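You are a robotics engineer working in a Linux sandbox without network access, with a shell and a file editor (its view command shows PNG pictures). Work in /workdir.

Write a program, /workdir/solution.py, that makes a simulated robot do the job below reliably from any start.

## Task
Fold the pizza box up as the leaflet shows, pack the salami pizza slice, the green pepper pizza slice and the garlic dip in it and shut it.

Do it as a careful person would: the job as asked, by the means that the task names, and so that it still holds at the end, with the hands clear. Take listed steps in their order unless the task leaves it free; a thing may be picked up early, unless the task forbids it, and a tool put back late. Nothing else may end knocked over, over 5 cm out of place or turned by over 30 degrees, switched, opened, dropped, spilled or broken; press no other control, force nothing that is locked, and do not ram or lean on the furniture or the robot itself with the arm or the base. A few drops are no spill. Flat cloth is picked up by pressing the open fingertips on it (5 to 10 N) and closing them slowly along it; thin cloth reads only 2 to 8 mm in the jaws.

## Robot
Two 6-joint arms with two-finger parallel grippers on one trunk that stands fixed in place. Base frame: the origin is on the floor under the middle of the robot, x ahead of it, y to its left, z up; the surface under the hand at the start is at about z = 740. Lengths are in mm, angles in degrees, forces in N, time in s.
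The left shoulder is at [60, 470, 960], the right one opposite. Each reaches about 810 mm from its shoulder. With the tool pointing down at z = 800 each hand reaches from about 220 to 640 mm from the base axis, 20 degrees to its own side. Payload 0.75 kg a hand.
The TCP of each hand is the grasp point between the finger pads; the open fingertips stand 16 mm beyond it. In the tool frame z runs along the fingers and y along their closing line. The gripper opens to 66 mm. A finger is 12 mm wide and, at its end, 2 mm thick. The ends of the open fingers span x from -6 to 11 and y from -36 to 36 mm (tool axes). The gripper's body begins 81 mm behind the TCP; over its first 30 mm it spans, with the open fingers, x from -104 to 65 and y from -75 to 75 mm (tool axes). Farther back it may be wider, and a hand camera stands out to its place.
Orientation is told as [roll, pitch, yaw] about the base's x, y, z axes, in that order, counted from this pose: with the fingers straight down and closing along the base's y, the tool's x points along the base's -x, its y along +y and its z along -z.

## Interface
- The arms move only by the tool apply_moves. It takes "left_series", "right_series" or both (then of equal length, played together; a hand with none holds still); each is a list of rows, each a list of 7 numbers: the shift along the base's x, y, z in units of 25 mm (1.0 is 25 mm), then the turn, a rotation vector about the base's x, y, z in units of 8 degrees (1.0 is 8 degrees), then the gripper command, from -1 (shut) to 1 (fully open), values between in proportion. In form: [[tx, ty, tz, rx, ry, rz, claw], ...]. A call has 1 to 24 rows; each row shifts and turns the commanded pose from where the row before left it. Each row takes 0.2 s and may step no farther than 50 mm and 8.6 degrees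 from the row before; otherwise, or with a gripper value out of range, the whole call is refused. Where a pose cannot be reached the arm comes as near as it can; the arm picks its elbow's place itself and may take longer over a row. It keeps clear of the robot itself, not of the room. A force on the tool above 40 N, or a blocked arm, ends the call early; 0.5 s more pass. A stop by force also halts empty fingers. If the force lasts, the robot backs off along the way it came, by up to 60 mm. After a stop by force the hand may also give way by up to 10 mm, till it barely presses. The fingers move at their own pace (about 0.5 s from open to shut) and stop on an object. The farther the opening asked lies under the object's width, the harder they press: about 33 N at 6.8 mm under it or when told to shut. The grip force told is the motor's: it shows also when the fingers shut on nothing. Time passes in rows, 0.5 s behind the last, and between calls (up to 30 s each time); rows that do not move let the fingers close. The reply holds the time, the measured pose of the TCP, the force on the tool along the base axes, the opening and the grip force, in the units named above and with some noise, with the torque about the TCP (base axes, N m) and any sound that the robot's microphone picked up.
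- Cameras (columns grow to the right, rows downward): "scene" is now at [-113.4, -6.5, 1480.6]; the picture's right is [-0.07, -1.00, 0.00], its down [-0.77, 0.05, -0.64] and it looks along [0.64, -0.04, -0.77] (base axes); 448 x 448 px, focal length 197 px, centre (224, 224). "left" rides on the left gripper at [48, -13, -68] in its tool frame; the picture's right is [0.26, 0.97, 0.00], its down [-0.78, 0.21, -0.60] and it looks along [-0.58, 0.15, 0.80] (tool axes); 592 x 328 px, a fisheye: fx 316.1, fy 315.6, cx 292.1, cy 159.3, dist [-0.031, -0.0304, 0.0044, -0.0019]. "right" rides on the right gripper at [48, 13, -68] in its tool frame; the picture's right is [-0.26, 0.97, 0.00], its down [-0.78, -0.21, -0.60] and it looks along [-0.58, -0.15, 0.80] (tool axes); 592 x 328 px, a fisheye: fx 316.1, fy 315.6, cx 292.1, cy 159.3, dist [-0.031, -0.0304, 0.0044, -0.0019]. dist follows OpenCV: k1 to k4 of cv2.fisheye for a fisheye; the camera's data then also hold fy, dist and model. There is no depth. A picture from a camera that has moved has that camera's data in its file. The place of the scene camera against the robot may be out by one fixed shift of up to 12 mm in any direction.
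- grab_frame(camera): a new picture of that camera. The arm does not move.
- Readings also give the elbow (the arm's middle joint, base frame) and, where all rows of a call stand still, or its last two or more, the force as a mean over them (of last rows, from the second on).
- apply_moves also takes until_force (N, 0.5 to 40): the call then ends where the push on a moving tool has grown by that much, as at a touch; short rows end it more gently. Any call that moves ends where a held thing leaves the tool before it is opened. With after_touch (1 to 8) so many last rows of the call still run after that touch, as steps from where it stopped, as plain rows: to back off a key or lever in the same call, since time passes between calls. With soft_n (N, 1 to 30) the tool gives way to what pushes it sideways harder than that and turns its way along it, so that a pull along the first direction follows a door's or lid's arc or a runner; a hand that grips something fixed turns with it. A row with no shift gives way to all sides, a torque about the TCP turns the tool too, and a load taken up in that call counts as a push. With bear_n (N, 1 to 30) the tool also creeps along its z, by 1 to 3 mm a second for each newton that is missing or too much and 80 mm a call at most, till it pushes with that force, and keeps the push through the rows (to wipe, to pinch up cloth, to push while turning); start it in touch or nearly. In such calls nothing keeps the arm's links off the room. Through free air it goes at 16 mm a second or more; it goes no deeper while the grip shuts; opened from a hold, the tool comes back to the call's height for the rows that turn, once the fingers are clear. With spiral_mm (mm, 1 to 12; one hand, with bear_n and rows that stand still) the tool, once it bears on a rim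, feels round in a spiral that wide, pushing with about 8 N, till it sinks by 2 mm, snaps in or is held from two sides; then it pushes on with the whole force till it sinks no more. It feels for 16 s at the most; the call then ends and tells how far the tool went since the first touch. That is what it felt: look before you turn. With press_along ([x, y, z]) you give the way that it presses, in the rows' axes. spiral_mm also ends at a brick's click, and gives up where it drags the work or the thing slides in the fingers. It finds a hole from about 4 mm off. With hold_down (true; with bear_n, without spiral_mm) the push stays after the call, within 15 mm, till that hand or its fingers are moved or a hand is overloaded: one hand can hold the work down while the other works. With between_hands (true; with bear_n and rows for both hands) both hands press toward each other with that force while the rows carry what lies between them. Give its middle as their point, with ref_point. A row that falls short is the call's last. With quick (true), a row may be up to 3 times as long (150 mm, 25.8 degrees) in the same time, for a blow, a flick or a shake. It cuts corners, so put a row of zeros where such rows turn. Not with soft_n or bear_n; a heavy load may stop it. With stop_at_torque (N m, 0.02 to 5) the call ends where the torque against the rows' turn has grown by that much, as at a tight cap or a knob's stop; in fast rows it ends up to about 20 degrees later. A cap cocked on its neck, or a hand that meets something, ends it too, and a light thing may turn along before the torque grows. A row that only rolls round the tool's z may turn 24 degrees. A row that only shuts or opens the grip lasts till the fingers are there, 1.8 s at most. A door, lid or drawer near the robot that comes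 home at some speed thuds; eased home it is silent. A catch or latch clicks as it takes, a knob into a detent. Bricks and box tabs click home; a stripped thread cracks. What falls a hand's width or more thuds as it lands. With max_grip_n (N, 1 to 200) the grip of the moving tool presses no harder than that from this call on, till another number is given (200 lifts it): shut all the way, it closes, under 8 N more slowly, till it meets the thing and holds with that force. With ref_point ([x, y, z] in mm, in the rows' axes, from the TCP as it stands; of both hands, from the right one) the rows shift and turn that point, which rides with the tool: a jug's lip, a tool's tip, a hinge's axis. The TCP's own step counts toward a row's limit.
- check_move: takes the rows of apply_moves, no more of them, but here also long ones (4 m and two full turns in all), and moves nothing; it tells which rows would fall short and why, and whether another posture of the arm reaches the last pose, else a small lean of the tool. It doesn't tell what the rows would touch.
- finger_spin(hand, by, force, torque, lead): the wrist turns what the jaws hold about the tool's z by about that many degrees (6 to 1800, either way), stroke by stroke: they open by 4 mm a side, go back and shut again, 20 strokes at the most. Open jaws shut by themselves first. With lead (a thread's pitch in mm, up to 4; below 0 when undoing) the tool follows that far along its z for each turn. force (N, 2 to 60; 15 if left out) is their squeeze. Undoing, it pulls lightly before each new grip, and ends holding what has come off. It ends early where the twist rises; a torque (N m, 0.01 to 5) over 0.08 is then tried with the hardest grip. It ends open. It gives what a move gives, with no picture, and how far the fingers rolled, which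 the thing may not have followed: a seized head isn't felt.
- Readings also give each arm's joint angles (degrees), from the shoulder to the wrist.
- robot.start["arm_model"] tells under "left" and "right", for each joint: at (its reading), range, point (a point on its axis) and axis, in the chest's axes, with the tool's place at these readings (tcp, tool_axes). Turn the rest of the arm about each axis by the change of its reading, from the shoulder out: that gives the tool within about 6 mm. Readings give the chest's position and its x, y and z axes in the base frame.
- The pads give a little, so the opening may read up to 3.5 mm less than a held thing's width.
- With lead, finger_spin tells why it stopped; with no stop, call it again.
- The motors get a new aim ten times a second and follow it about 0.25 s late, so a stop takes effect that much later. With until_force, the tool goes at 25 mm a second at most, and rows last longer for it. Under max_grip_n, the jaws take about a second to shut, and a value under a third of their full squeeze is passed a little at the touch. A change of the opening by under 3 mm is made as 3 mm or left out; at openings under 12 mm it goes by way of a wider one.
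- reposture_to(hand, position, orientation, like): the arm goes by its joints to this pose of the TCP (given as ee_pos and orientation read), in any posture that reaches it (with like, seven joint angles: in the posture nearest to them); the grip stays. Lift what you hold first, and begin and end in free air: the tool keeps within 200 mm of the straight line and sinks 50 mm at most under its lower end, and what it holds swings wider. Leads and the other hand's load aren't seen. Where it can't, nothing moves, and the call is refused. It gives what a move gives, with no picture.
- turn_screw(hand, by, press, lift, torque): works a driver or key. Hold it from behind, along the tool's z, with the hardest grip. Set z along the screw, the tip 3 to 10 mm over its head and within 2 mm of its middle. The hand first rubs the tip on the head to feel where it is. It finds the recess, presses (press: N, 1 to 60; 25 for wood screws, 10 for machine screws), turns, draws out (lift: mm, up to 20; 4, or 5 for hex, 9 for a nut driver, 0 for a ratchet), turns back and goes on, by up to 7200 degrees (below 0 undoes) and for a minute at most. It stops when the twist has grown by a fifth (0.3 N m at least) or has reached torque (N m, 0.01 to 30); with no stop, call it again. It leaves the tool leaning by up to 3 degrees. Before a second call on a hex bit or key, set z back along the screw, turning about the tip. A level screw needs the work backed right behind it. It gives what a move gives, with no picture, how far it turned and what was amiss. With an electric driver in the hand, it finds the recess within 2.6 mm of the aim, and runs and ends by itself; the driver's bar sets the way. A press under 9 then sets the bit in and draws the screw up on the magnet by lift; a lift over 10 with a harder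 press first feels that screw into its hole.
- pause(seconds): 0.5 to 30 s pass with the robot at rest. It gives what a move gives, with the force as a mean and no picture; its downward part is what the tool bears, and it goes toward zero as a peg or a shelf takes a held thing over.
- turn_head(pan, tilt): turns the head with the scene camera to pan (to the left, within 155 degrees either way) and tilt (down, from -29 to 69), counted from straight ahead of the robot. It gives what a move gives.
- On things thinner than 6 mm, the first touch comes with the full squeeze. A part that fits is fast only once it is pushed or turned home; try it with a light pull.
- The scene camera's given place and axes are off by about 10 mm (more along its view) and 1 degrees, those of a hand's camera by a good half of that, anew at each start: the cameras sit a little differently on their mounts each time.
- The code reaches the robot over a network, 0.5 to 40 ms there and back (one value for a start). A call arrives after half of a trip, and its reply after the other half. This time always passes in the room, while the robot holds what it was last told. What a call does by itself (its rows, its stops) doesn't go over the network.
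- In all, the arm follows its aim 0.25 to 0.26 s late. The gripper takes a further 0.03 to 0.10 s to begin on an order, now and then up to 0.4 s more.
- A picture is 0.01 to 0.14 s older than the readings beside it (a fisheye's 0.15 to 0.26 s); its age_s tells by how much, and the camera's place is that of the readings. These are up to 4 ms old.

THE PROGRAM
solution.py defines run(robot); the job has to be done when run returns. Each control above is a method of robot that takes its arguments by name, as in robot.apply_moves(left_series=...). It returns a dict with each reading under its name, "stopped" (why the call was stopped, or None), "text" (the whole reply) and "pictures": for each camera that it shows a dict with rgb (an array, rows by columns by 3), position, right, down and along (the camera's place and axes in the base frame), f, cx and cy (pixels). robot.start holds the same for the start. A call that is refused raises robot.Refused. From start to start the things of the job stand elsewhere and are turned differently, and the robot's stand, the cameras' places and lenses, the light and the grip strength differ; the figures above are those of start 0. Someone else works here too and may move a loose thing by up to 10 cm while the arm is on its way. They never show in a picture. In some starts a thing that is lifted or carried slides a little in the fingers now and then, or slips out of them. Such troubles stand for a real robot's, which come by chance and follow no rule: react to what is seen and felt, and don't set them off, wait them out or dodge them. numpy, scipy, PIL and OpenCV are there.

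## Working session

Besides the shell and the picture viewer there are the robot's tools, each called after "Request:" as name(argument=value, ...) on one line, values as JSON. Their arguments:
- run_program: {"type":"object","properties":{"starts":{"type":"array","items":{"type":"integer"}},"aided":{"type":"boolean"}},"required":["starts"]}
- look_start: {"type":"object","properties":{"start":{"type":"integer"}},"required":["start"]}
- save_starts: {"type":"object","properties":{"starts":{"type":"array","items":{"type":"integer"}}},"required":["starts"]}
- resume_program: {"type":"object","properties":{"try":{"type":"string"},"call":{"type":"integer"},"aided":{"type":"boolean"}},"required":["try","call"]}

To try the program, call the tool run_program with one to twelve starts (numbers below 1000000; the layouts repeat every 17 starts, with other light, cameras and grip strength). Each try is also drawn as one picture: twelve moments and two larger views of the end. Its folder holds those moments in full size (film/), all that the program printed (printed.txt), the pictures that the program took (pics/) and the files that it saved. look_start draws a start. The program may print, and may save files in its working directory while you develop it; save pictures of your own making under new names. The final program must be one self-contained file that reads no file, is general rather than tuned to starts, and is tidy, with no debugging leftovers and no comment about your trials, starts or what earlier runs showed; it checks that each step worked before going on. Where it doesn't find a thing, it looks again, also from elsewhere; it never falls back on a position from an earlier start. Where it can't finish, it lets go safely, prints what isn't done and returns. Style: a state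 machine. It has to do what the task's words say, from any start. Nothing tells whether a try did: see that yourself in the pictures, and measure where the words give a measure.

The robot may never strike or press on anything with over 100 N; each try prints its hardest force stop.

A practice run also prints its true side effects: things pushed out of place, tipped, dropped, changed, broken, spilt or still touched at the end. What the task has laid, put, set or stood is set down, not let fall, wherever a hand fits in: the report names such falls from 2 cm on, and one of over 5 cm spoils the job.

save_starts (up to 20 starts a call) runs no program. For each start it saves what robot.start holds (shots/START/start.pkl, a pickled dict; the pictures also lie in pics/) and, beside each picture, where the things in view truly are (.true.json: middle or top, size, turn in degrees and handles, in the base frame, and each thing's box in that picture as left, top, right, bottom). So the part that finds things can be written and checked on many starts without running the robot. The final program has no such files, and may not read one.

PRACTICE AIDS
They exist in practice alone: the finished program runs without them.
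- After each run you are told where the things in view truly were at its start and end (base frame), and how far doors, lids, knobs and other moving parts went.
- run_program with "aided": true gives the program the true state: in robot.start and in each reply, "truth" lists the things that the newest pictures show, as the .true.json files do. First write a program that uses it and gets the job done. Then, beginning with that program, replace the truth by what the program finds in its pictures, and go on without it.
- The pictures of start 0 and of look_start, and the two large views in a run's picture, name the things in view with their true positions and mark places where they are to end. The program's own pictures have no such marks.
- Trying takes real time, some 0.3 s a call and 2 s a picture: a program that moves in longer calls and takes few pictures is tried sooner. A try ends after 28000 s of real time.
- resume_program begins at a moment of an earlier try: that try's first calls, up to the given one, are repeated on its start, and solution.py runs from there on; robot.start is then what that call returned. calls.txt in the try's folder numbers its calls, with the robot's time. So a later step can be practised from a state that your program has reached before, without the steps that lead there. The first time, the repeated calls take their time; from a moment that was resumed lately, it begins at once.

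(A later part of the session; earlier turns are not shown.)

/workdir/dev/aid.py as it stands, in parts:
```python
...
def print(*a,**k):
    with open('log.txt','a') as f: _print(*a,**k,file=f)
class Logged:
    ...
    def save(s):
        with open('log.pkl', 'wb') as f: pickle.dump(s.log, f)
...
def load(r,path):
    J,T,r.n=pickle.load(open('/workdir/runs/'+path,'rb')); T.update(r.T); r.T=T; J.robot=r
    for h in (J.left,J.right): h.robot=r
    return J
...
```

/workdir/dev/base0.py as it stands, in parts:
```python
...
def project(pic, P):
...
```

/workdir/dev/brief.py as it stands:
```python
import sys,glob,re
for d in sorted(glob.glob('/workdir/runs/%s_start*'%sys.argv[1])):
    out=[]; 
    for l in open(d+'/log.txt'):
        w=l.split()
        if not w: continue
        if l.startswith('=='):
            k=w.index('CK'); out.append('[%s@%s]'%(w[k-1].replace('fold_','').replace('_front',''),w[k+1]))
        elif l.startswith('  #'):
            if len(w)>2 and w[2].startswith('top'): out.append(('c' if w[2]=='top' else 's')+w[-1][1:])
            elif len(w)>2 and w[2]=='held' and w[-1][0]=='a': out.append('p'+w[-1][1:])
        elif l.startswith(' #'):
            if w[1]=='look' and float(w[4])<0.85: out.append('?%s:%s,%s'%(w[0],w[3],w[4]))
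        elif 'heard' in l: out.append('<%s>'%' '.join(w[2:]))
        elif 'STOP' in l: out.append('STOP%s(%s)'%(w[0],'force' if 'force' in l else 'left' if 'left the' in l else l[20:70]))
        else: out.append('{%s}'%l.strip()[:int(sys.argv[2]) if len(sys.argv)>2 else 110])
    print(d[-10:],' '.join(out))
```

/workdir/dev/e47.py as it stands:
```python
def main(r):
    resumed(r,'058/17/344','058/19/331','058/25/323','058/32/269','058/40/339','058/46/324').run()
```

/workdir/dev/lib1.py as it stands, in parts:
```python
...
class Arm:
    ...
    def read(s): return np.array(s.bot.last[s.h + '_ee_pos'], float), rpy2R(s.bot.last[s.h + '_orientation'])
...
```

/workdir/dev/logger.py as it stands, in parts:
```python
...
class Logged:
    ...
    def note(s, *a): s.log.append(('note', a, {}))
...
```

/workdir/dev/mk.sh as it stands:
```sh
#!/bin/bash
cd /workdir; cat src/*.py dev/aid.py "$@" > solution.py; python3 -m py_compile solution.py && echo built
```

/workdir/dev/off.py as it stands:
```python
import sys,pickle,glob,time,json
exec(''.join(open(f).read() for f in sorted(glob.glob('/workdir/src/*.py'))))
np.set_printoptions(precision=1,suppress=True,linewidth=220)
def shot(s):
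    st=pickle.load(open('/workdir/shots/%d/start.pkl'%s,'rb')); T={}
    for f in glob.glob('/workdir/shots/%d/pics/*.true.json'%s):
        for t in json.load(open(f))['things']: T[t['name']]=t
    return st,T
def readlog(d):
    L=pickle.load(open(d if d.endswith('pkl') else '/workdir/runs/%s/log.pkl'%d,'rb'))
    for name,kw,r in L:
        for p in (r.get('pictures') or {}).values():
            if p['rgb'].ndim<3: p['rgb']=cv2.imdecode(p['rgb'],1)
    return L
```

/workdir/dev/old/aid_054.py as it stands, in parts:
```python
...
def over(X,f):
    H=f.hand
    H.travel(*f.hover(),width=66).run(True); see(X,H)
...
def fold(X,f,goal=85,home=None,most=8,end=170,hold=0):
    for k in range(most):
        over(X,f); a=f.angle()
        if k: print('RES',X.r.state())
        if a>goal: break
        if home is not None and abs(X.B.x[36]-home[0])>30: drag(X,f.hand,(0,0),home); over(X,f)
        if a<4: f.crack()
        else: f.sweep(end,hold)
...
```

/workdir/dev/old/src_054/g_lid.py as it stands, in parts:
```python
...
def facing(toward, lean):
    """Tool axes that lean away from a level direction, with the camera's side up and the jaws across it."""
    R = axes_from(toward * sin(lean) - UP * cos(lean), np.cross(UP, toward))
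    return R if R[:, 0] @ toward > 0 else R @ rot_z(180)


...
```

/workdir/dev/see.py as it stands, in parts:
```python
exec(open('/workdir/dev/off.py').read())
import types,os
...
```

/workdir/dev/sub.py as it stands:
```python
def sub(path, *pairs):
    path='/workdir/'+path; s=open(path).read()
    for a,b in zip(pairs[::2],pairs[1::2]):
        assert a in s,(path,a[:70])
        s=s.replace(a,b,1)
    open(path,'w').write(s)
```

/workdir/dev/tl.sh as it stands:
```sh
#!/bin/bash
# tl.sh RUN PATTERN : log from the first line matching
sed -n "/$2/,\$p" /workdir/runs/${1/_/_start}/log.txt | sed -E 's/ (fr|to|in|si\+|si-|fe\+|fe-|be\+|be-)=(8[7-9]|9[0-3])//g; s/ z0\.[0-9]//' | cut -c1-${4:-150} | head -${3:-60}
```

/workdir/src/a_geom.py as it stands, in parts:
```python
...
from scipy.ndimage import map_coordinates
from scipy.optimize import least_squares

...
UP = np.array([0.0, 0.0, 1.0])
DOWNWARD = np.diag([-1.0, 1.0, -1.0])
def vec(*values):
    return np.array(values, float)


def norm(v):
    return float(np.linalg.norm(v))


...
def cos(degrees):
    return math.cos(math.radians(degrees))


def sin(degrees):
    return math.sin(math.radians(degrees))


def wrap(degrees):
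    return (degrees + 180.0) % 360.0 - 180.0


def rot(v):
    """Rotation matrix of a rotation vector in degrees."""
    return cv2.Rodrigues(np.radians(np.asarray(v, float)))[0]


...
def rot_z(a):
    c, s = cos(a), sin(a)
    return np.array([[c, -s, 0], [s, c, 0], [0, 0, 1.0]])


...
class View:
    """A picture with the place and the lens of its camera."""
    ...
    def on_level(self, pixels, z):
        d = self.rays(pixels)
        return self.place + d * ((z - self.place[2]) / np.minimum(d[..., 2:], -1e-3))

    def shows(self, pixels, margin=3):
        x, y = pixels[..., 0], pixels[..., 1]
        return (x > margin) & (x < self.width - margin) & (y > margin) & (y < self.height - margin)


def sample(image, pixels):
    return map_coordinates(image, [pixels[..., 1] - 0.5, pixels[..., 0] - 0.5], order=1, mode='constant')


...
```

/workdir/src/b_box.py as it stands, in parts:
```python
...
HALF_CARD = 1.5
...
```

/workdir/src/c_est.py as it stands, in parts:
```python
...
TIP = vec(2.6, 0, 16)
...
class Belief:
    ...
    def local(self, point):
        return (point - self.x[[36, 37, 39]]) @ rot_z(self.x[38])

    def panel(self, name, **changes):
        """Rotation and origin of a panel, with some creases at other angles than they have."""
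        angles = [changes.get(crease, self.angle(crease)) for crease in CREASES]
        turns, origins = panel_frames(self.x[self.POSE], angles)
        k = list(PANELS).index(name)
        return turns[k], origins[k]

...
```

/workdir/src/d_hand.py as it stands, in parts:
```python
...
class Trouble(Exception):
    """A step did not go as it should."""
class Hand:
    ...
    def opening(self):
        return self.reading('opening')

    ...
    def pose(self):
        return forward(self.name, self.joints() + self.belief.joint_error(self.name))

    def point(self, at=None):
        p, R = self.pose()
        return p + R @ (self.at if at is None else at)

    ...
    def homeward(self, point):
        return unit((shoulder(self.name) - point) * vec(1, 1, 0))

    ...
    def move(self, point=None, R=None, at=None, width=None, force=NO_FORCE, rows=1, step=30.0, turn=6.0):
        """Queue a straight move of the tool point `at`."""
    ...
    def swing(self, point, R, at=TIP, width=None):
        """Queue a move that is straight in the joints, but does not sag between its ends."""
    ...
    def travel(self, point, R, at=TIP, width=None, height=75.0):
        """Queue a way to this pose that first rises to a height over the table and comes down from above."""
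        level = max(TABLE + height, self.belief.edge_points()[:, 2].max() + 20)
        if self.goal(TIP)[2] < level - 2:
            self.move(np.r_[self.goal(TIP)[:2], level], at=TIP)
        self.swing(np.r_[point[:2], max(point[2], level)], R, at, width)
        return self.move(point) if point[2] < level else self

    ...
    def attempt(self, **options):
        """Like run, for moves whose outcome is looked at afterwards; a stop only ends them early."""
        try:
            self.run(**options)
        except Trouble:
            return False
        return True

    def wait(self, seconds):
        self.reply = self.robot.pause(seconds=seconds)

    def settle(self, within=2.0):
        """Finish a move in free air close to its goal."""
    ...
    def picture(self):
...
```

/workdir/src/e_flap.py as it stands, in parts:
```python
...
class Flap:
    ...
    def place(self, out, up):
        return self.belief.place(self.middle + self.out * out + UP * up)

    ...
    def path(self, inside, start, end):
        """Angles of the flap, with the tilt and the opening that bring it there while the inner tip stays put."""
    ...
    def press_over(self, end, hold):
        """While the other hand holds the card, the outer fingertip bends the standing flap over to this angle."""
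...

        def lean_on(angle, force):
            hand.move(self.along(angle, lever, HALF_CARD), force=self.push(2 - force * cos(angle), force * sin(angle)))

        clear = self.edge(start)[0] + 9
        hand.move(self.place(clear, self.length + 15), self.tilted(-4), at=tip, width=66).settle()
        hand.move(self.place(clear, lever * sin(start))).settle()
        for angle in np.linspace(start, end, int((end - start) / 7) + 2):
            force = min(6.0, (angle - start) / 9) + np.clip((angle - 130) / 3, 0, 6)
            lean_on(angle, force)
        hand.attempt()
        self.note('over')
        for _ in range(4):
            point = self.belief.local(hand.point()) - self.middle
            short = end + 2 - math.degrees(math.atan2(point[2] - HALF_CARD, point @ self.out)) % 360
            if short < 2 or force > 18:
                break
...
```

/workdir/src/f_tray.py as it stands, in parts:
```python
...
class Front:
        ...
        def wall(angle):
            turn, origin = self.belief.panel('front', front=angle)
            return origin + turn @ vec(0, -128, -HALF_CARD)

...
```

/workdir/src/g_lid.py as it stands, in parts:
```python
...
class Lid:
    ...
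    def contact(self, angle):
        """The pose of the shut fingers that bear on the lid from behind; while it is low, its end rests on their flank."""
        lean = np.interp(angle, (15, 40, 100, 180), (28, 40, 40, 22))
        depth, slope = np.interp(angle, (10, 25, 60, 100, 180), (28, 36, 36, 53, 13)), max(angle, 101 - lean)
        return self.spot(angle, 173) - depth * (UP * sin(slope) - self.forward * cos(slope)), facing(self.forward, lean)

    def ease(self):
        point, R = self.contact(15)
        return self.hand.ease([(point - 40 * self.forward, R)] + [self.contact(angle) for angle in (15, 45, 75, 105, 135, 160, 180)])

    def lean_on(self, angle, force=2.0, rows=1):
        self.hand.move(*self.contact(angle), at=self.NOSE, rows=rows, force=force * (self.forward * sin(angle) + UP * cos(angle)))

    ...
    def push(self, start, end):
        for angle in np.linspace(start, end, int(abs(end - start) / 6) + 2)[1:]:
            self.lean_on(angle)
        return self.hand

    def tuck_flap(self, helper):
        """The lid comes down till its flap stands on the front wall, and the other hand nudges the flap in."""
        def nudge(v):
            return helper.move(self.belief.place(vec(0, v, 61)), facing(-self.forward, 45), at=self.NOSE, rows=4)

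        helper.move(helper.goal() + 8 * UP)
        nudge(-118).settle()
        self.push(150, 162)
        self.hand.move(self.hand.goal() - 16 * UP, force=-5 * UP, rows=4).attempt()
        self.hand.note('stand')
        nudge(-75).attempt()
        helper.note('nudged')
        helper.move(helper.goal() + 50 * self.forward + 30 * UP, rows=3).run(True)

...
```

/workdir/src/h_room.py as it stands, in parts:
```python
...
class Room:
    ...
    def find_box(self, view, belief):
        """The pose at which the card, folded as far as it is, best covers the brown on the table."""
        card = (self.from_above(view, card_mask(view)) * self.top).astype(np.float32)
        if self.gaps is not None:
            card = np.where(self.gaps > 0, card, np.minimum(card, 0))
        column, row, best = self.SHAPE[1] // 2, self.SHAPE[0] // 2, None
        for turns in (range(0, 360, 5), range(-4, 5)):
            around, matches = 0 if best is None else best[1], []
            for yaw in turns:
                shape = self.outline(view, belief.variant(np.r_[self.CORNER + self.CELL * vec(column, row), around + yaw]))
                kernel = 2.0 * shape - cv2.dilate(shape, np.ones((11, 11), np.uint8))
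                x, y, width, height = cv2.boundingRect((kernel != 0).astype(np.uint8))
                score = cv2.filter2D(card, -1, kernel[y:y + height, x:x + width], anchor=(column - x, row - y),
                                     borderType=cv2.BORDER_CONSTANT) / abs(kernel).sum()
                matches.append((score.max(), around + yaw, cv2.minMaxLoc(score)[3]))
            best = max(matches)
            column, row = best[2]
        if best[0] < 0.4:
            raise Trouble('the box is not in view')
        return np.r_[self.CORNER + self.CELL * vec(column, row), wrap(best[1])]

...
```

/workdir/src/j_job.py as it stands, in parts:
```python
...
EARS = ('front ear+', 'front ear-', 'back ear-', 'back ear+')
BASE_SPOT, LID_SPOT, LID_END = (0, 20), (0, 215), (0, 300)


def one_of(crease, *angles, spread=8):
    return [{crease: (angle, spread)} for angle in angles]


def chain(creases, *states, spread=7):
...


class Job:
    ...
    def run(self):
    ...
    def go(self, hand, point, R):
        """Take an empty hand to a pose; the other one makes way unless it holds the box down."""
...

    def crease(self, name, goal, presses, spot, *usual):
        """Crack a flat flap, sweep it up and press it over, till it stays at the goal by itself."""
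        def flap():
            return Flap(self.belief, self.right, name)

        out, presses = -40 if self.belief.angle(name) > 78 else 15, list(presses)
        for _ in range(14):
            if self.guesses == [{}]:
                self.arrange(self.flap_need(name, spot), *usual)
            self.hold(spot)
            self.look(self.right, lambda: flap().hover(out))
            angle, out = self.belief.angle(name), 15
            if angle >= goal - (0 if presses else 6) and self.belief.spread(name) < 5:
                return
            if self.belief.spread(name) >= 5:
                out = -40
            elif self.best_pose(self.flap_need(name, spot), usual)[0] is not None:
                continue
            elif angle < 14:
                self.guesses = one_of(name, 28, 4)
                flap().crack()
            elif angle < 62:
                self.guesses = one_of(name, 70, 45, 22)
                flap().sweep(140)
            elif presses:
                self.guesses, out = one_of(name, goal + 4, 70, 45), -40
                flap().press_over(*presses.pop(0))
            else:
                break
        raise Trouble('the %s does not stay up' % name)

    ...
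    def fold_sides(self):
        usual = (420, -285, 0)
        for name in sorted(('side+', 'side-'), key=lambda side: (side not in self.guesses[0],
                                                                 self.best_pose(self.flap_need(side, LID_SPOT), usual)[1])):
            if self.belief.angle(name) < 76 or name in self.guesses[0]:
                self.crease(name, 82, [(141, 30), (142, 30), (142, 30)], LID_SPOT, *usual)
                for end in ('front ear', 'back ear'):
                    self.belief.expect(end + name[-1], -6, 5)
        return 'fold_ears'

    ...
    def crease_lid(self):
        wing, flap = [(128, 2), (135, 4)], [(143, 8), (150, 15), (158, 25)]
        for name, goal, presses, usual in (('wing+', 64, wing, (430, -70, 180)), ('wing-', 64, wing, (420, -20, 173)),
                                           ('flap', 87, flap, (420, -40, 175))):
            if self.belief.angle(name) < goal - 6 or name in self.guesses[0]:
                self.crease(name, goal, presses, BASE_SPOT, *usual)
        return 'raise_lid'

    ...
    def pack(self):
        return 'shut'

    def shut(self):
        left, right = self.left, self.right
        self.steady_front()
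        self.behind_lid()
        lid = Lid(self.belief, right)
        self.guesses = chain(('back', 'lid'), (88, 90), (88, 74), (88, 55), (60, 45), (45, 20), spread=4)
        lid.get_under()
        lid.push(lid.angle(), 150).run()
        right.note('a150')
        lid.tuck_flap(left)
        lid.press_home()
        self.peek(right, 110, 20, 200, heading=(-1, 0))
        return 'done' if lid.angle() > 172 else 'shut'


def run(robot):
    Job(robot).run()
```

```bash
cd /workdir && cat > /tmp/ed.py <<'EOF'
import sys; sys.path.insert(0,'/workdir/dev')
from sub import sub
sub('src/j_job.py',
"""        wing, flap = [(128, 2), (135, 4)], [(143, 8), (150, 15), (158, 25)]
        for name, goal, presses, usual in (('wing+', 64, wing, (430, -70, 180)), ('wing-', 64, wing, (420, -20, 173)),
                                           ('flap', 87, flap, (420, -40, 175))):
            if self.belief.angle(name) < goal - 6 or name in self.guesses[0]:
                self.crease(name, goal, presses, BASE_SPOT, *usual)""",
"""        for name, fold, usual in (('wing+', WING_FOLD, (430, -70, 180)), ('wing-', WING_FOLD, (420, -20, 173)),
                                  ('flap', FLAP_FOLD, (420, -40, 175))):
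            if self.belief.angle(name) < fold.least or name in self.guesses[0]:
                self.crease(name, fold, BASE_SPOT, *usual)""",
"""            if self.belief.angle(name) < 76 or name in self.guesses[0]:
                self.crease(name, 82, [(141, 30), (142, 30), (142, 30)], LID_SPOT, *usual)""",
"""            if self.belief.angle(name) < SIDE_FOLD.least or name in self.guesses[0]:
                self.crease(name, SIDE_FOLD, LID_SPOT, *usual)""",
"""(0, 215), (0, 300)
""","""(0, 215), (0, 300)

# The angle that a crease should keep by itself and the least that will do; how far and how long it is pressed over.
# Wings must clear the side walls, while the flap stays a little open: its spring is what holds the lid shut.
Fold = collections.namedtuple('Fold', 'goal least first most seconds')
SIDE_FOLD, WING_FOLD, FLAP_FOLD = Fold(82, 76, 141, 142, 30), Fold(88, 86, 144, 162, 8), Fold(81, 76, 133, 155, 4)
""",
"def crease(self, name, goal, presses, spot, *usual):","def crease(self, name, fold, spot, *usual):",
"out, presses = -40 if self.belief.angle(name) > 78 else 15, list(presses)","out, presses, end = -40 if self.belief.angle(name) > 78 else 15, 0, fold.first",
"if angle >= goal - (0 if presses else 6) and","if angle >= (fold.goal if presses < 3 else fold.least) and",
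"""            elif presses:
                self.guesses, out = one_of(name, goal + 4, 70, 45), -40
                flap().press_over(*presses.pop(0))""",
"""            elif presses < 4:
                end = min(fold.most, end + (fold.goal + 3 - angle) / 0.7) if presses else end
                self.guesses, out, presses = one_of(name, fold.goal + 4, 70, 45), -40, presses + 1
                flap().press_over(end, fold.seconds)""",
"""        lid.push(lid.angle(), 150).run()
""","""        lid.push(lid.angle(), 125).run()
        lid.enter(125, 138, 'a wing')
        lid.enter(138, 150, 'a wing')
""")
s=open('/workdir/src/g_lid.py').read()
s=s[:s.index('    def tuck_flap')]+'''    def enter(self, start, end, what):
        """Push on, but no farther if the lid does not give way."""
        hand = self.push(start, end)
        if not hand.attempt() or hand.point()[2] - hand.goal()[2] > 7:
            hand.note('jam')
            raise Trouble('%s stands on the wall' % what)

    def tuck_flap(self, helper):
        """The other hand bends the flap in and goes down with it, till its edge is behind the front wall."""
        def face(angle, bend, along):
            turn, origin = self.belief.panel('flap', back=90, lid=angle - 90, flap=bend)
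            return origin + turn @ vec(0, 313.6 + along, -HALF_CARD)

        helper.move(helper.goal() + 8 * UP)
        helper.move(face(160, 104, 28) + 45 * self.forward, facing(-self.forward, 35), at=self.NOSE, rows=3).settle()
        self.push(150, 160).run()
        for angle, along, onward in ((160, 28, 163), (163, 29, 166), (166, 29, 170)):
            helper.move(face(angle, 108, along), force=-2 * self.forward, rows=3).run()
            helper.note('guide')
            self.lean_on(onward, 3, 2)
            self.hand.run()
            self.hand.note('a%d' % onward)
        helper.move(helper.goal() + 50 * self.forward + 20 * UP, rows=4).run(True)
        self.enter(170, 174, 'the flap')
        self.hand.note('a174')

    def press_home(self):
        hand = self.push(174, 180)
        self.lean_on(182, 10, 3)
        hand.move(force=hand.force).attempt()
        hand.note('down')
        hand.wait(15)
        hand.move(hand.goal() + 30 * UP, rows=10).move(hand.goal() + 110 * UP).run(True)
        hand.note('off')
'''
open('/workdir/src/g_lid.py','w').write(s)
EOF
python3 /tmp/ed.py && dev/mk.sh dev/e47.py
```

```text
built
```

Request:
resume_program(try="058_start17", call=344, aided=true)

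```text
start 17: the program ran to its end; ended at 1486 s after 428 calls; force stops 0; side effects: none; picture: runs/061_start17/film.png
truly, at the start (base frame, mm): pizza box middle [539.0, -265.0, 741.0], turned 5.0 degrees; salami pizza slice middle [636.0, 243.0, 761.0], turned -90.0 degrees; pizza box inside top [539.0, -264.0, 743.0], turned 5.0 degrees; green pepper pizza slice middle [549.0, 242.0, 761.0], turned 90.0 degrees; garlic dip middle [454.0, 243.0, 764.0], turned -90.0 degrees; pizza box left back ear middle [418.0, -160.0, 741.0], turned to 0.0 degrees (shut 90.0, open 0.0); pizza box left lid wing middle [417.0, -45.0, 741.0], turned to 0.0 degrees (shut 90.0, open 0.0); pizza box left side middle [428.0, -275.0, 741.0], turned to 0.0 degrees (shut 90.0, open 0.0); pizza box back wall middle [528.0, -149.0, 741.0], turned to -0.0 degrees (shut 90.0, open 0.0); pizza box lid middle [518.0, -39.0, 741.0], turned to 0.0 degrees (shut 90.0, open 0.0); pizza box left front ear middle [439.0, -392.0, 741.0], turned to -0.0 degrees (shut 90.0, open 0.0); pizza box lid flap middle [508.0, 67.0, 741.0], turned to 0.0 degrees (shut 90.0, open 0.0); pizza box front wall middle [549.0, -381.0, 741.0], turned to -0.0 degrees (shut 90.0, open 0.0); pizza box right back ear middle [639.0, -140.0, 741.0], turned to 0.0 degrees (shut 90.0, open 0.0); pizza box right lid wing middle [618.0, -26.0, 741.0], turned to 0.0 degrees (shut 90.0, open 0.0); pizza box wall top middle [552.0, -409.0, 741.0], turned to -0.0 degrees (shut 90.0, open 0.0)
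truly, at the end (base frame, mm): pizza box middle [405.0, 16.0, 741.0], turned -179.0 degrees; salami pizza slice middle [636.0, 243.0, 761.0], turned -90.0 degrees; green pepper pizza slice middle [549.0, 242.0, 761.0], turned 90.0 degrees; garlic dip middle [454.0, 243.0, 764.0], turned -90.0 degrees; pizza serving board middle [544.0, 243.0, 746.0], turned -90.0 degrees
truly, parts that move: pizza box left back ear turns from 90 (shut) to 0 (open) degrees: 0 at the start, 0 to 93.1 on the way, 89.4 at the end; pizza box left lid wing turns from 90 (shut) to 0 (open) degrees: 0 at the start, 0 to 165.1 on the way, 97.7 at the end; pizza box left side turns from 90 (shut) to 0 (open) degrees: 0 at the start, 0 to 89.6 on the way, 89.6 at the end; pizza box back wall turns from 90 (shut) to 0 (open) degrees: -0 at the start, -0.3 to 90.6 on the way, 87.6 at the end; pizza box lid turns from 90 (shut) to 0 (open) degrees: 0 at the start, -1.8 to 94.2 on the way, 93.7 at the end; pizza box left front ear turns from 90 (shut) to 0 (open) degrees: -0 at the start, -0 to 89.6 on the way, 89.6 at the end; pizza box lid flap turns from 90 (shut) to 0 (open) degrees: 0 at the start, 0 to 149.8 on the way, 86 at the end; pizza box front wall turns from 90 (shut) to 0 (open) degrees: -0 at the start, -0 to 90.1 on the way, 89.4 at the end
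```

```bash
cd /workdir && python3 dev/brief.py 061; dev/tl.sh 061_17 "== shut"
```

```text
61_start17 {RESUME 058_start17/ck_344.pkl 0.4} [crease_lid@344] [wing+@344] c2 c57 s134 p147 p157 [wing-@413] c3 STOP#454(left) STOP#455(left) c24 s129 p165 [flap@487] c58 s147 p135 p150 [raise_lid@551] [raise_lid@588] [pack@607] [shut@607] {shut: the right hand cannot reach [414.  77. 939.]} {#635 SHORT out of reach, approached as far as the arm can: row 1 (row 1: the arm is stretched; short by 0.0 mm} [shut@644] {shut: the left hand cannot reach [500.  22. 855.]} [shut@658] {shut: the right hand cannot reach [416.  86. 884.]} [shut@697] {shut: the right hand cannot reach [412.  76. 939.]} [shut@735] {END t=1486 real=856}
== shut CK 607 t=1125 416,19,741 y178 t0 to=84 in=95 fl=87 wi-=98
 #611 look l n52 0.93 s0.7 at 415,21,179 off -0,-1,-0.0 
 #617 look r n104 1.00 s1.1 at 413,22,179 off -2,-1,0.2 ba=25~2(58) li=1~2(-1)
  #622 a150 p-0,-32,125 F6,9,0 w0/11 415,31,744 y179 t1 ba=91 li=57 fl=87 wi+=89 wi-=98
  #625 guide p1,-73,79 F5,-6,1 w24/0 414,39,741 y179 t0 ba=90 li=67 fl=135 wi+=89 wi-=98
  #626 a163 p-3,-52,102 F9,13,5 w0/11 416,39,741 y179 t0 ba=90 li=68 fl=136 wi+=89 wi-=98
  #627 guide p0,-74,71 F-1,1,2 w24/0 416,37,741 y179 t0 ba=90 li=70 fl=134 wi+=89 wi-=98
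  #628 a166 p-4,-55,95 F7,13,5 w0/12 418,38,741 y179 t0 ba=90 li=72 fl=132 wi+=89 wi-=98
  #629 guide p-0,-77,62 F-1,-1,2 w24/0 417,36,741 y179 t0 ba=90 li=74 fl=130 wi+=89 wi-=98
  #630 a170 p-5,-58,87 F9,12,6 w0/11 419,38,741 y179 t0 ba=90 li=76 fl=128 wi+=89 wi-=98
  #632 a174 p-2,-63,70 F8,11,1 w0/11 417,37,741 y179 t0 ba=90 li=84 fl=95 wi+=89 wi-=98
  #633 down p-2,-67,51 F-2,-2,15 w0/11 417,37,741 y179 t0 ba=91 li=92 fl=89 wi+=89 wi-=98
shut: the right hand cannot reach [414.  77. 939.]
#635 SHORT out of reach, approached as far as the arm can: row 1 (row 1: the arm is stretched; short by 0.0 mm and 3.0 degrees) rig
 #644 look r n112 0.94 s2.7 at 410,27,87 off -4,-3,-92.1 ba=94~3(87) li=83~2(88)
== shut CK 644 t=1207 414,30,741 y179 t0 ba=87 li=88 fl=90 wi+=89 wi-=98
 #649 look l n72 0.92 s2.1 at 408,24,88 off 0,0,0.0 ba=88~3(87) li=90~3(88)
shut: the left hand cannot reach [500.  22. 855.]
 #658 look r n68 1.00 s1.5 at 414,29,-182 off 0,0,0.0 
== shut CK 658 t=1238 ba=87 li=88 fl=90 wi+=89 wi-=98
 #662 look l n91 0.96 s1.2 at 416,30,-183 off 0,0,0.0 
 #669 look r n94 1.00 s1.8 at 414,31,-181 off 0,0,0.0 ba=89~3(87) li=89~2(91)
  #675 a150 p2,-9,113 F6,8,1 w0/22 ba=87 li=91 fl=88 wi+=89
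  #678 guide p5,-71,81 F5,-4,2 w24/0 ba=87 li=91 fl=88 wi+=89
  #679 a163 p1,-37,88 F6,9,0 w0/21 ba=87 li=91 fl=88 wi+=89
  #680 guide p4,-71,72 F0,-0,2 w24/0 ba=87 li=91 fl=88 wi+=89
  #681 a166 p1,-43,81 F7,10,1 w0/22 ba=87 li=91 fl=88 wi+=89
  #682 guide p4,-71,63 F-0,2,2 w24/0 ba=87 li=91 fl=88 wi+=89
  #683 a170 p0,-50,71 F7,11,1 w0/21 ba=87 li=91 fl=88 wi+=89
  #685 a174 p0,-58,63 F8,12,2 w0/21 ba=87 li=91 fl=88 wi+=89
  #686 down p-4,-66,50 F1,2,17 w0/21 ba=90 li=92 fl=89 wi+=89
shut: the right hand cannot reach [416.  86. 884.]
 #697 look r n73 1.00 s0.8 at 414,20,178 off 0,0,0.0 ba=88~2(87) li=88~2(87)
== shut CK 697 t=1320 ba=87 li=87 fl=90 wi+=89 wi-=98
 #701 look l n95 0.96 s1.2 at 412,21,179 off 0,0,0.0 
 #707 look r n97 1.00 s1.3 at 411,21,180 off 0,0,0.0 ba=89~3(87) li=89~2(91)
  #713 a150 p3,-9,114 F6,8,0 w0/11 ba=87 li=91 fl=88 wi+=89
  #716 guide p2,-70,83 F4,-4,1 w24/0 ba=87 li=91 fl=88 wi+=89
  #717 a163 p3,-38,88 F8,8,0 w0/11 ba=87 li=91 fl=88 wi+=89
  #718 guide p1,-71,74 F-1,1,3 w24/0 ba=87 li=91 fl=88 wi+=89
  #719 a166 p2,-44,82 F6,9,1 w0/11 ba=87 li=91 fl=88 wi+=89
  #720 guide p2,-71,66 F-1,1,3 w24/0 ba=87 li=91 fl=88 wi+=89
  #721 a170 p1,-51,72 F7,10,0 w0/10 ba=87 li=91 fl=88 wi+=89
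  #723 a174 p0,-58,64 F7,10,1 w0/11 ba=87 li=91 fl=88 wi+=89
  #724 down p-3,-67,50 F8,9,18 w0/11 ba=91 li=92 fl=89 wi+=89
shut: the right hand cannot reach [412.  76. 939.]
 #735 look r n82 0.99 s2.8 at 403,6,181 off 0,0,0.0 ba=95~1(87) li=80~1(89)
== shut CK 735 t=1401 ba=87 li=89 fl=90 wi+=89 wi-=98
 #739 look l n91 0.97 s0.9 at 404,7,181 off 0,0,0.0 li=81~1(89)
 #745 look r n98 1.00 s1.5 at 403,11,181 off 0,0,0.0 ba=96~3(88) li=83~2(93)
  #751 a150 p3,-13,115 F5,6,0 w0/18 ba=88 li=92 fl=88 wi+=89
  #755 guide p3,-70,81 F5,-4,2 w24/0 ba=87 li=92 fl=88 wi+=89
  #756 a163 p2,-43,90 F6,7,1 w0/18 ba=87 li=92 fl=88 wi+=89
  #757 guide p3,-71,73 F-0,1,3 w24/0 ba=87 li=92 fl=88 wi+=89
  #758 a166 p1,-48,82 F7,8,1 w0/18 ba=87 li=92 fl=88 wi+=89
  #759 guide p4,-71,64 F-0,1,2 w24/0 ba=87 li=92 fl=88 wi+=89
  #760 a170 p1,-55,72 F6,9,1 w0/17 ba=87 li=92 fl=88 wi+=89
  #762 a174 p0,-61,64 F7,9,1 w0/17 ba=87 li=92 fl=88 wi+=89
  #763 down p-2,-66,49 F6,8,16 w0/17 ba=90 li=92 fl=90 wi+=89
  #765 off p-0,-65,175 F4,7,-2 w0/18 ba=88 li=94 fl=86 wi+=89
```

```bash
cd /workdir && cat > /tmp/ed.py <<'EOF'
import sys; sys.path.insert(0,'/workdir/dev')
from sub import sub
sub('src/g_lid.py',
'''        """The pose of the shut fingers that bear on the lid from behind; while it is low, its end rests on their flank."""''',
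'''        """The pose of the shut fingers that bear on the lid from behind; while it is low, its end rests on their flank.

        They keep sliding toward the hinge, so that their friction holds the box down.
        """''',
"np.interp(angle, (10, 25, 60, 100, 180), (28, 36, 36, 53, 13))","np.interp(angle, (10, 25, 60, 90, 130, 180), (28, 34, 34, 38, 58, 68))",
"""        self.lean_on(182, 10, 3)
        hand.move(force=hand.force).attempt()
""","""        self.lean_on(182, 14, 3)
        hand.move(hand.goal() - 4 * self.forward, force=-14 * UP - 4 * self.forward, rows=3).attempt()
""",
".move(hand.goal() + 110 * UP).run(True)",".move(hand.goal() + 60 * (UP - self.forward)).run(True)",
"hand.goal()[2] > 7:","hand.goal()[2] > 6:")
sub('src/e_flap.py',"force = min(6.0, (angle - start) / 9) + np.clip((angle - 130) / 3, 0, 6)",
"force = min(6.0, (angle - start) / 9) + np.clip((angle - 130) / 3, 0, 6 if 'side' in self.name else 0)")
sub('src/h_room.py',"matches.append((score.max(), around + yaw,","turned = 0 if self.gaps is None else abs(wrap(around + yaw - belief.x[38]))\n                matches.append((score.max() - min(turned, 60) / 1000, around + yaw,")
sub('src/j_job.py',"Fold(88, 86, 144, 162, 8), Fold(81, 76, 133, 155, 4)","Fold(88, 86, 150, 165, 8), Fold(80, 76, 139, 155, 4)",
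"chain(('back', 'lid'), (88, 90), (88, 74), (88, 55), (60, 45), (45, 20), spread=4)",
"[{'back': (88, 1.5), 'lid': (angle, 5)} for angle in (90, 74, 55)] + chain(('back', 'lid'), (55, 40), (40, 20))")
EOF
python3 /tmp/ed.py && cat > /tmp/f1.py <<'EOF'
exec(open('/workdir/dev/off.py').read())
from PIL import Image
D=pickle.load(open('/workdir/dev/food.pkl','rb'))
rows={}
for s,n,pl,ax,pic,T in D:
    if n=='all': continue
    if pic['rgb'].ndim<3: pic['rgb']=cv2.imdecode(pic['rgb'],1)
    v=View(pic); v.place,v.axes=pl,ax
    if n not in T: print('miss',s,n); continue
    t=T[n]; x,y=np.meshgrid(np.arange(-70,70,.5),np.arange(40,-40,-.5))
    P=np.dstack([x,y,0*x])@rot_z(t['yaw']).T+vec(*t['centre'][:2],776 if 'dip' in n else 763)
    at=v.project(P); im=np.dstack([sample(v.rgb[...,k].astype(np.float32),at) for k in range(3)]).astype(np.uint8)
    im[::20,::20]=0
    rows.setdefault(n,[]).append(im)
Image.fromarray(np.vstack([np.hstack(r) for r in rows.values()])).save('/tmp/a.png')
EOF
python3 /tmp/f1.py
```

```text
(no output)
```

View /tmp/a.png

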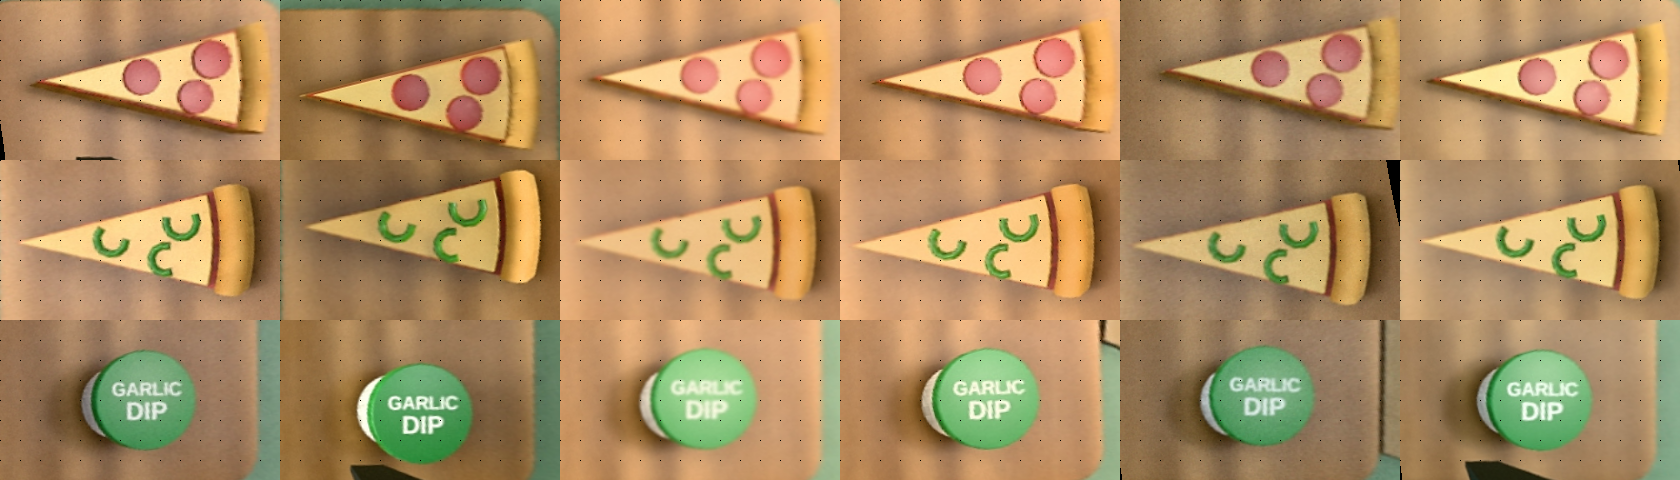

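```bash
cd /workdir && cat > src/i_food.py <<'EOF'


# ---------------------------------------------------------------- the food

def cheese(x, y):
    return np.where((abs(y) < (x + 75) / 4 - 3) & (x < 17), 0.0, np.nan)


def salami_pattern(x, y):
    """Redness of a thing's top round the place where it is gripped; a slice's crust lies toward x."""
    return cheese(x, y) + sum(np.clip((radius + 1 - np.hypot(x - a, y - b)) / 2, 0, 1)
                              for a, b, radius in ((-24, 2.5, 9), (10.7, 9.8, 9.6), (2.2, -8.8, 8.6)))


def pepper_pattern(x, y):
    return cheese(x, y) - sum(np.clip(1.4 - abs(np.hypot(x - a, y - b) - 7.2) / 2, 0, 1)
                              * ((x - a) * cos(gap) + (y - b) * sin(gap) < 3)
                              for a, b, gap in ((-30, 0.6, 55), (4.5, 9.7, 92), (-3.6, -9.5, -5)))


def dip_pattern(x, y):
    radius = np.hypot(x, y)
    return np.where(abs(radius - 25.5) < 7, np.clip(radius - 25.5, -1, 1), np.nan)


class Food:
    """A thing to pack. Its pose is the middle of its top where it is gripped, and its turn."""

    CARRY = 66

    def __init__(self, name, pattern, slot, height=12.0, width=39.0, depth=9.0, grip=4.5):
        self.name, self.pattern, self.slot = name, pattern, vec(*slot, 2 * HALF_CARD + height)
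        self.height, self.width, self.depth, self.grip = height, width, depth, grip
        self.round = pattern is dip_pattern
        self.pose = None

    def find(self, view, support):
        """The pose at which the thing shows in a picture, lying at about this level; None if it does not."""
        redness = np.where(view.light > 55, view.warmth - 0.1, 0).astype(np.float32)
        corner = view.on_level(view.centre, support + self.height) - vec(260, 260, 0)
        x, y = np.meshgrid(*[np.arange(0, 520, 2.0)] * 2)
        above = sample(redness, view.project(corner + np.dstack([x, y, 0 * x])))
        x, y = np.meshgrid(*[np.arange(-56, 57, 2.0)] * 2)
        matches = []
        for turn in range(0, 1 if self.round else 360, 8):
            pattern = self.pattern(x * cos(turn) + y * sin(turn), y * cos(turn) - x * sin(turn))
            mean = np.isfinite(pattern) / np.isfinite(pattern).sum()
            pattern = np.nan_to_num((pattern - np.nanmean(pattern)) / np.nanstd(pattern))
            variance = cv2.filter2D(above ** 2, -1, mean) - cv2.filter2D(above, -1, mean) ** 2
            score = cv2.filter2D(above, -1, pattern * mean) / np.sqrt(variance + 0.02 ** 2)
            matches.append((score.max(), cv2.minMaxLoc(score)[3], turn))
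        _, cell, turn = max(matches)
        pose, self.match = self.refine(view, redness, np.r_[corner + 2 * vec(*cell, 0), turn])
        return pose if self.match > 0.72 and abs(pose[2] - support - self.height) < 30 else None

    def refine(self, view, redness, pose):
        x, y = np.meshgrid(*[np.arange(-56, 57, 1.0)] * 2)
        pattern = self.pattern(x, y)
        points, pattern = np.dstack([x, y, 0 * x])[np.isfinite(pattern)], pattern[np.isfinite(pattern)]

        def mismatch(trial):
            pixels = view.project(trial[:3] + points @ rot_z(trial[3]).T)
            shown = view.shows(pixels) & (sample(view.light, pixels) > 55)
            if shown.mean() < 0.6:
                return 1.0
            cov = np.cov(pattern[shown], sample(redness, pixels[shown]))
            return -cov[0, 1] / math.sqrt((cov[0, 0] + 1e-6) * (cov[1, 1] + 0.02 ** 2))

        best = minimize(mismatch, pose, method='Nelder-Mead',
                        options={'initial_simplex': pose + np.vstack([np.zeros(4), np.diag([2, 2, 5, 4])]), 'xatol': 0.05})
        return best.x, -best.fun

    def lies_in(self, belief, pose):
        """Whether the thing at this pose lies on the box's floor, at its own place."""
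        miss = belief.local(pose[:3]) - self.slot
        return norm(miss[:2]) < 11 and miss[2] < 12 and (self.round or abs(wrap(pose[3] - belief.x[38] + 90)) < 12)

    def grips(self, belief, hand):
        """The tool's axes for taking the thing and for setting it down."""
        point, goal = self.pose[:3] - self.depth * UP, belief.place(self.slot) - self.depth * UP
        axis, options = np.cross(UP, hand.homeward(point)), []
        if self.round:
            turns = [(turn, belief.x[38] + flip) for turn in (0, 30, -30) for flip in (180, 0)]
        else:
            turns = [(self.pose[3] + flip, belief.x[38] - 90 + flip) for flip in (180, 0)]
        for lean, (first, last) in itertools.product((0, 3, 6, 9, 12, 16, 22, 30), turns):
            options.append((rot(axis * lean) @ rot_z(first) @ DOWNWARD, rot_z(last) @ DOWNWARD))
        return max(options, key=lambda pair: min(2, hand.ease([(point, pair[0]), (point + 40 * UP, pair[0])]),
                                                 hand.ease([(goal, pair[1]), (goal + self.CARRY * UP, pair[1])])))

    def take(self, belief, hand):
        """Close in on the thing by sight and grip it lightly. Returns the tool's axes for setting it down."""
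        for _ in range(4):
            R, placing = self.grips(belief, hand)
            in_box = abs(belief.local(self.pose[:3])[:2]).max() < 130
            hand.travel(self.pose[:3] + (45 if in_box else 28) * UP, R, width=66).settle()
            before, self.pose = self.pose, self.find(hand.picture(), self.pose[2] - self.height)
            self.note(hand, 'hover', self.pose)
            if self.pose is None:
                raise Trouble('the %s is gone from its place' % self.name)
            if norm(self.pose[:3] - before[:3]) < 8:
                break
        R = R if self.round else rot_z(self.pose[3] - before[3]) @ R
        hand.move(self.pose[:3] + 14 * UP, R, width=min(66, self.width + 16), rows=2).settle(1.5)
        hand.move(self.pose[:3] - self.depth * UP, rows=4).settle(1.5)
        hand.move(width=0).run(max_grip_n=self.grip)
        self.note(hand, 'gripped', self.pose)
        if abs(hand.opening() - self.width) > 12:
            raise Trouble('the %s is not in the jaws' % self.name)
        return placing

    def carry(self, belief, hand, R):
        """Bring the thing over its place in the box. Returns its pose as seen there."""
        level = max(belief.x[39] + self.CARRY + self.height - self.depth, hand.goal()[2] + 10)
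        hand.move(hand.goal() + 10 * UP, rows=2).move(np.r_[hand.goal()[:2], level], step=12)
        hand.swing(np.r_[belief.place(self.slot)[:2], level], R).settle()
        if abs(hand.opening() - self.width) > 16:
            raise Trouble('the %s has slipped out' % self.name)
        expected = np.r_[hand.point() + self.depth * UP, belief.x[38] - 90]
        seen = self.find(hand.picture(), expected[2] - self.height)
        self.note(hand, 'held', seen)
        return seen if seen is not None and norm(seen[:3] - expected[:3]) < 25 else expected

    def put(self, belief, hand, pose):
        """Set the thing down from where it hangs now, and let go."""
        p, R = hand.pose()
        turn, goal = 0 if self.round else wrap(belief.x[38] - 90 - pose[3]), belief.place(self.slot)
        lowest = goal[2] - self.height + pose[2] - hand.point(TIP)[2] + 1
        hand.move(np.r_[goal[:2], pose[2]], rot_z(np.clip(turn, -20, 20)) @ hand.aim[1], at=(pose[:3] - p) @ R)
        hand.move(goal + 20 * UP, step=12).settle(1.5).move(np.r_[goal[:2], max(goal[2], lowest)], rows=5).run()
        self.note(hand, 'set', None)
        hand.move(width=hand.opening() + 11).move(rows=2).move(hand.goal() + 70 * UP, step=15).run(True)
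        self.pose = np.r_[goal, belief.x[38] - 90]


def foods():
    return [Food('salami pizza slice', salami_pattern, (-34, -22)),
            Food('green pepper pizza slice', pepper_pattern, (34, -22)),
            Food('garlic dip', dip_pattern, (0, 45), height=24, width=50, depth=14, grip=6)]
EOF
sed -i 's/from scipy.optimize import least_squares/from scipy.optimize import least_squares, minimize/' src/a_geom.py
cat > /tmp/f2.py <<'EOF'
exec(open('/workdir/dev/off.py').read())
D=pickle.load(open('/workdir/dev/food.pkl','rb'))
for s,n,pl,ax,pic,T in D:
    if pic['rgb'].ndim<3: pic['rgb']=cv2.imdecode(pic['rgb'],1)
    v=View(pic); v.place,v.axes=pl,ax; out=[]; t0=time.time()
    for f in foods():
        p=f.find(v,752); o='%s %.2f'%(f.name[:3],f.match)
        if p is not None and f.name in T:
            t=T[f.name]; c=vec(*t['centre'][:2],752+f.height)+(0 if f.round else rot_z(t['yaw'])@vec(17.5,0,0))
            o+=' %.0f,%.0f,%.1f,%.0f'%(*(p[:3]-c),0 if f.round else wrap(p[3]-t['yaw']))
        out.append(o.ljust(24))
    print(s,n[:3],*out,'%.1f'%(time.time()-t0))
EOF
python3 /tmp/f2.py
```

```text
17 all sal 0.94 17,2,-5.6,1     gre 0.79 9,6,-0.8,-0     gar 0.96 -1,3,3.1,0      0.8
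17 sal sal 0.94 -0,-4,2.4,2     gre 0.26                 gar 0.19                 0.8
17 gre sal 0.69                 gre 0.90 0,-1,0.1,-0     gar 0.48                 0.7
17 gar sal 0.66                 gre 0.44                 gar 0.92 -0,-0,1.0,0     0.8
19 all sal 0.96 -2,1,-5.4,1     gre 0.89 -5,5,-2.7,-1    gar 0.34                 0.8
19 sal sal 0.95 -8,1,2.1,2      gre -1.00                gar -1.00                0.7
19 gre sal 0.69                 gre 0.91 -7,3,1.0,-1     gar 0.37                 0.7
19 gar sal 0.60                 gre 0.90 -5,2,1.3,-0     gar 0.94 -6,2,1.5,0      0.8
25 all sal 0.94 6,-5,-4.5,1     gre 0.77 4,0,-3.2,-1     gar -1.00                0.7
25 sal sal 0.94 0,-2,4.9,1      gre -1.00                gar 0.76 4,0,-0.2,0      0.7
25 gre sal 0.67                 gre 0.88 1,1,3.0,-1      gar 0.45                 0.7
25 gar sal 0.58                 gre 0.41                 gar 0.94 0,1,2.9,0       0.7
32 all sal 0.96 8,-2,-2.1,3     gre 0.81 4,1,-0.3,-0     gar 0.97 -1,-3,4.2,0     0.7
32 sal sal 0.94 0,-2,6.2,2      gre -1.00                gar -1.00                0.7
32 gre sal -1.00                gre 0.90 1,-0,3.2,0      gar 0.45                 0.7
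32 gar sal 0.63                 gre 0.41                 gar 0.94 0,0,3.4,0       0.8
40 all sal 0.94 13,-6,-10.4,-0  gre 0.84 9,1,-5.6,-2     gar 0.98 3,-2,-2.8,0     0.8
40 sal sal 0.93 3,-7,4.2,1      gre 0.48                 gar 0.49                 0.7
40 gre sal 0.69                 gre 0.90 4,-2,1.9,-2     gar 0.53                 0.7
40 gar sal 0.65                 gre 0.42                 gar 0.94 2,1,1.5,0       0.8
46 all sal 0.96 6,-1,-3.9,1     gre 0.89 4,4,-3.3,-1     gar 0.50                 0.8
46 sal sal 0.94 -0,-1,4.8,1     gre 0.46                 gar -1.00                0.7
46 gre sal 0.68                 gre 0.90 1,3,2.3,-1      gar 0.16                 0.7
46 gar sal 0.57                 gre 0.44                 gar 0.92 0,3,2.8,0       0.8
```

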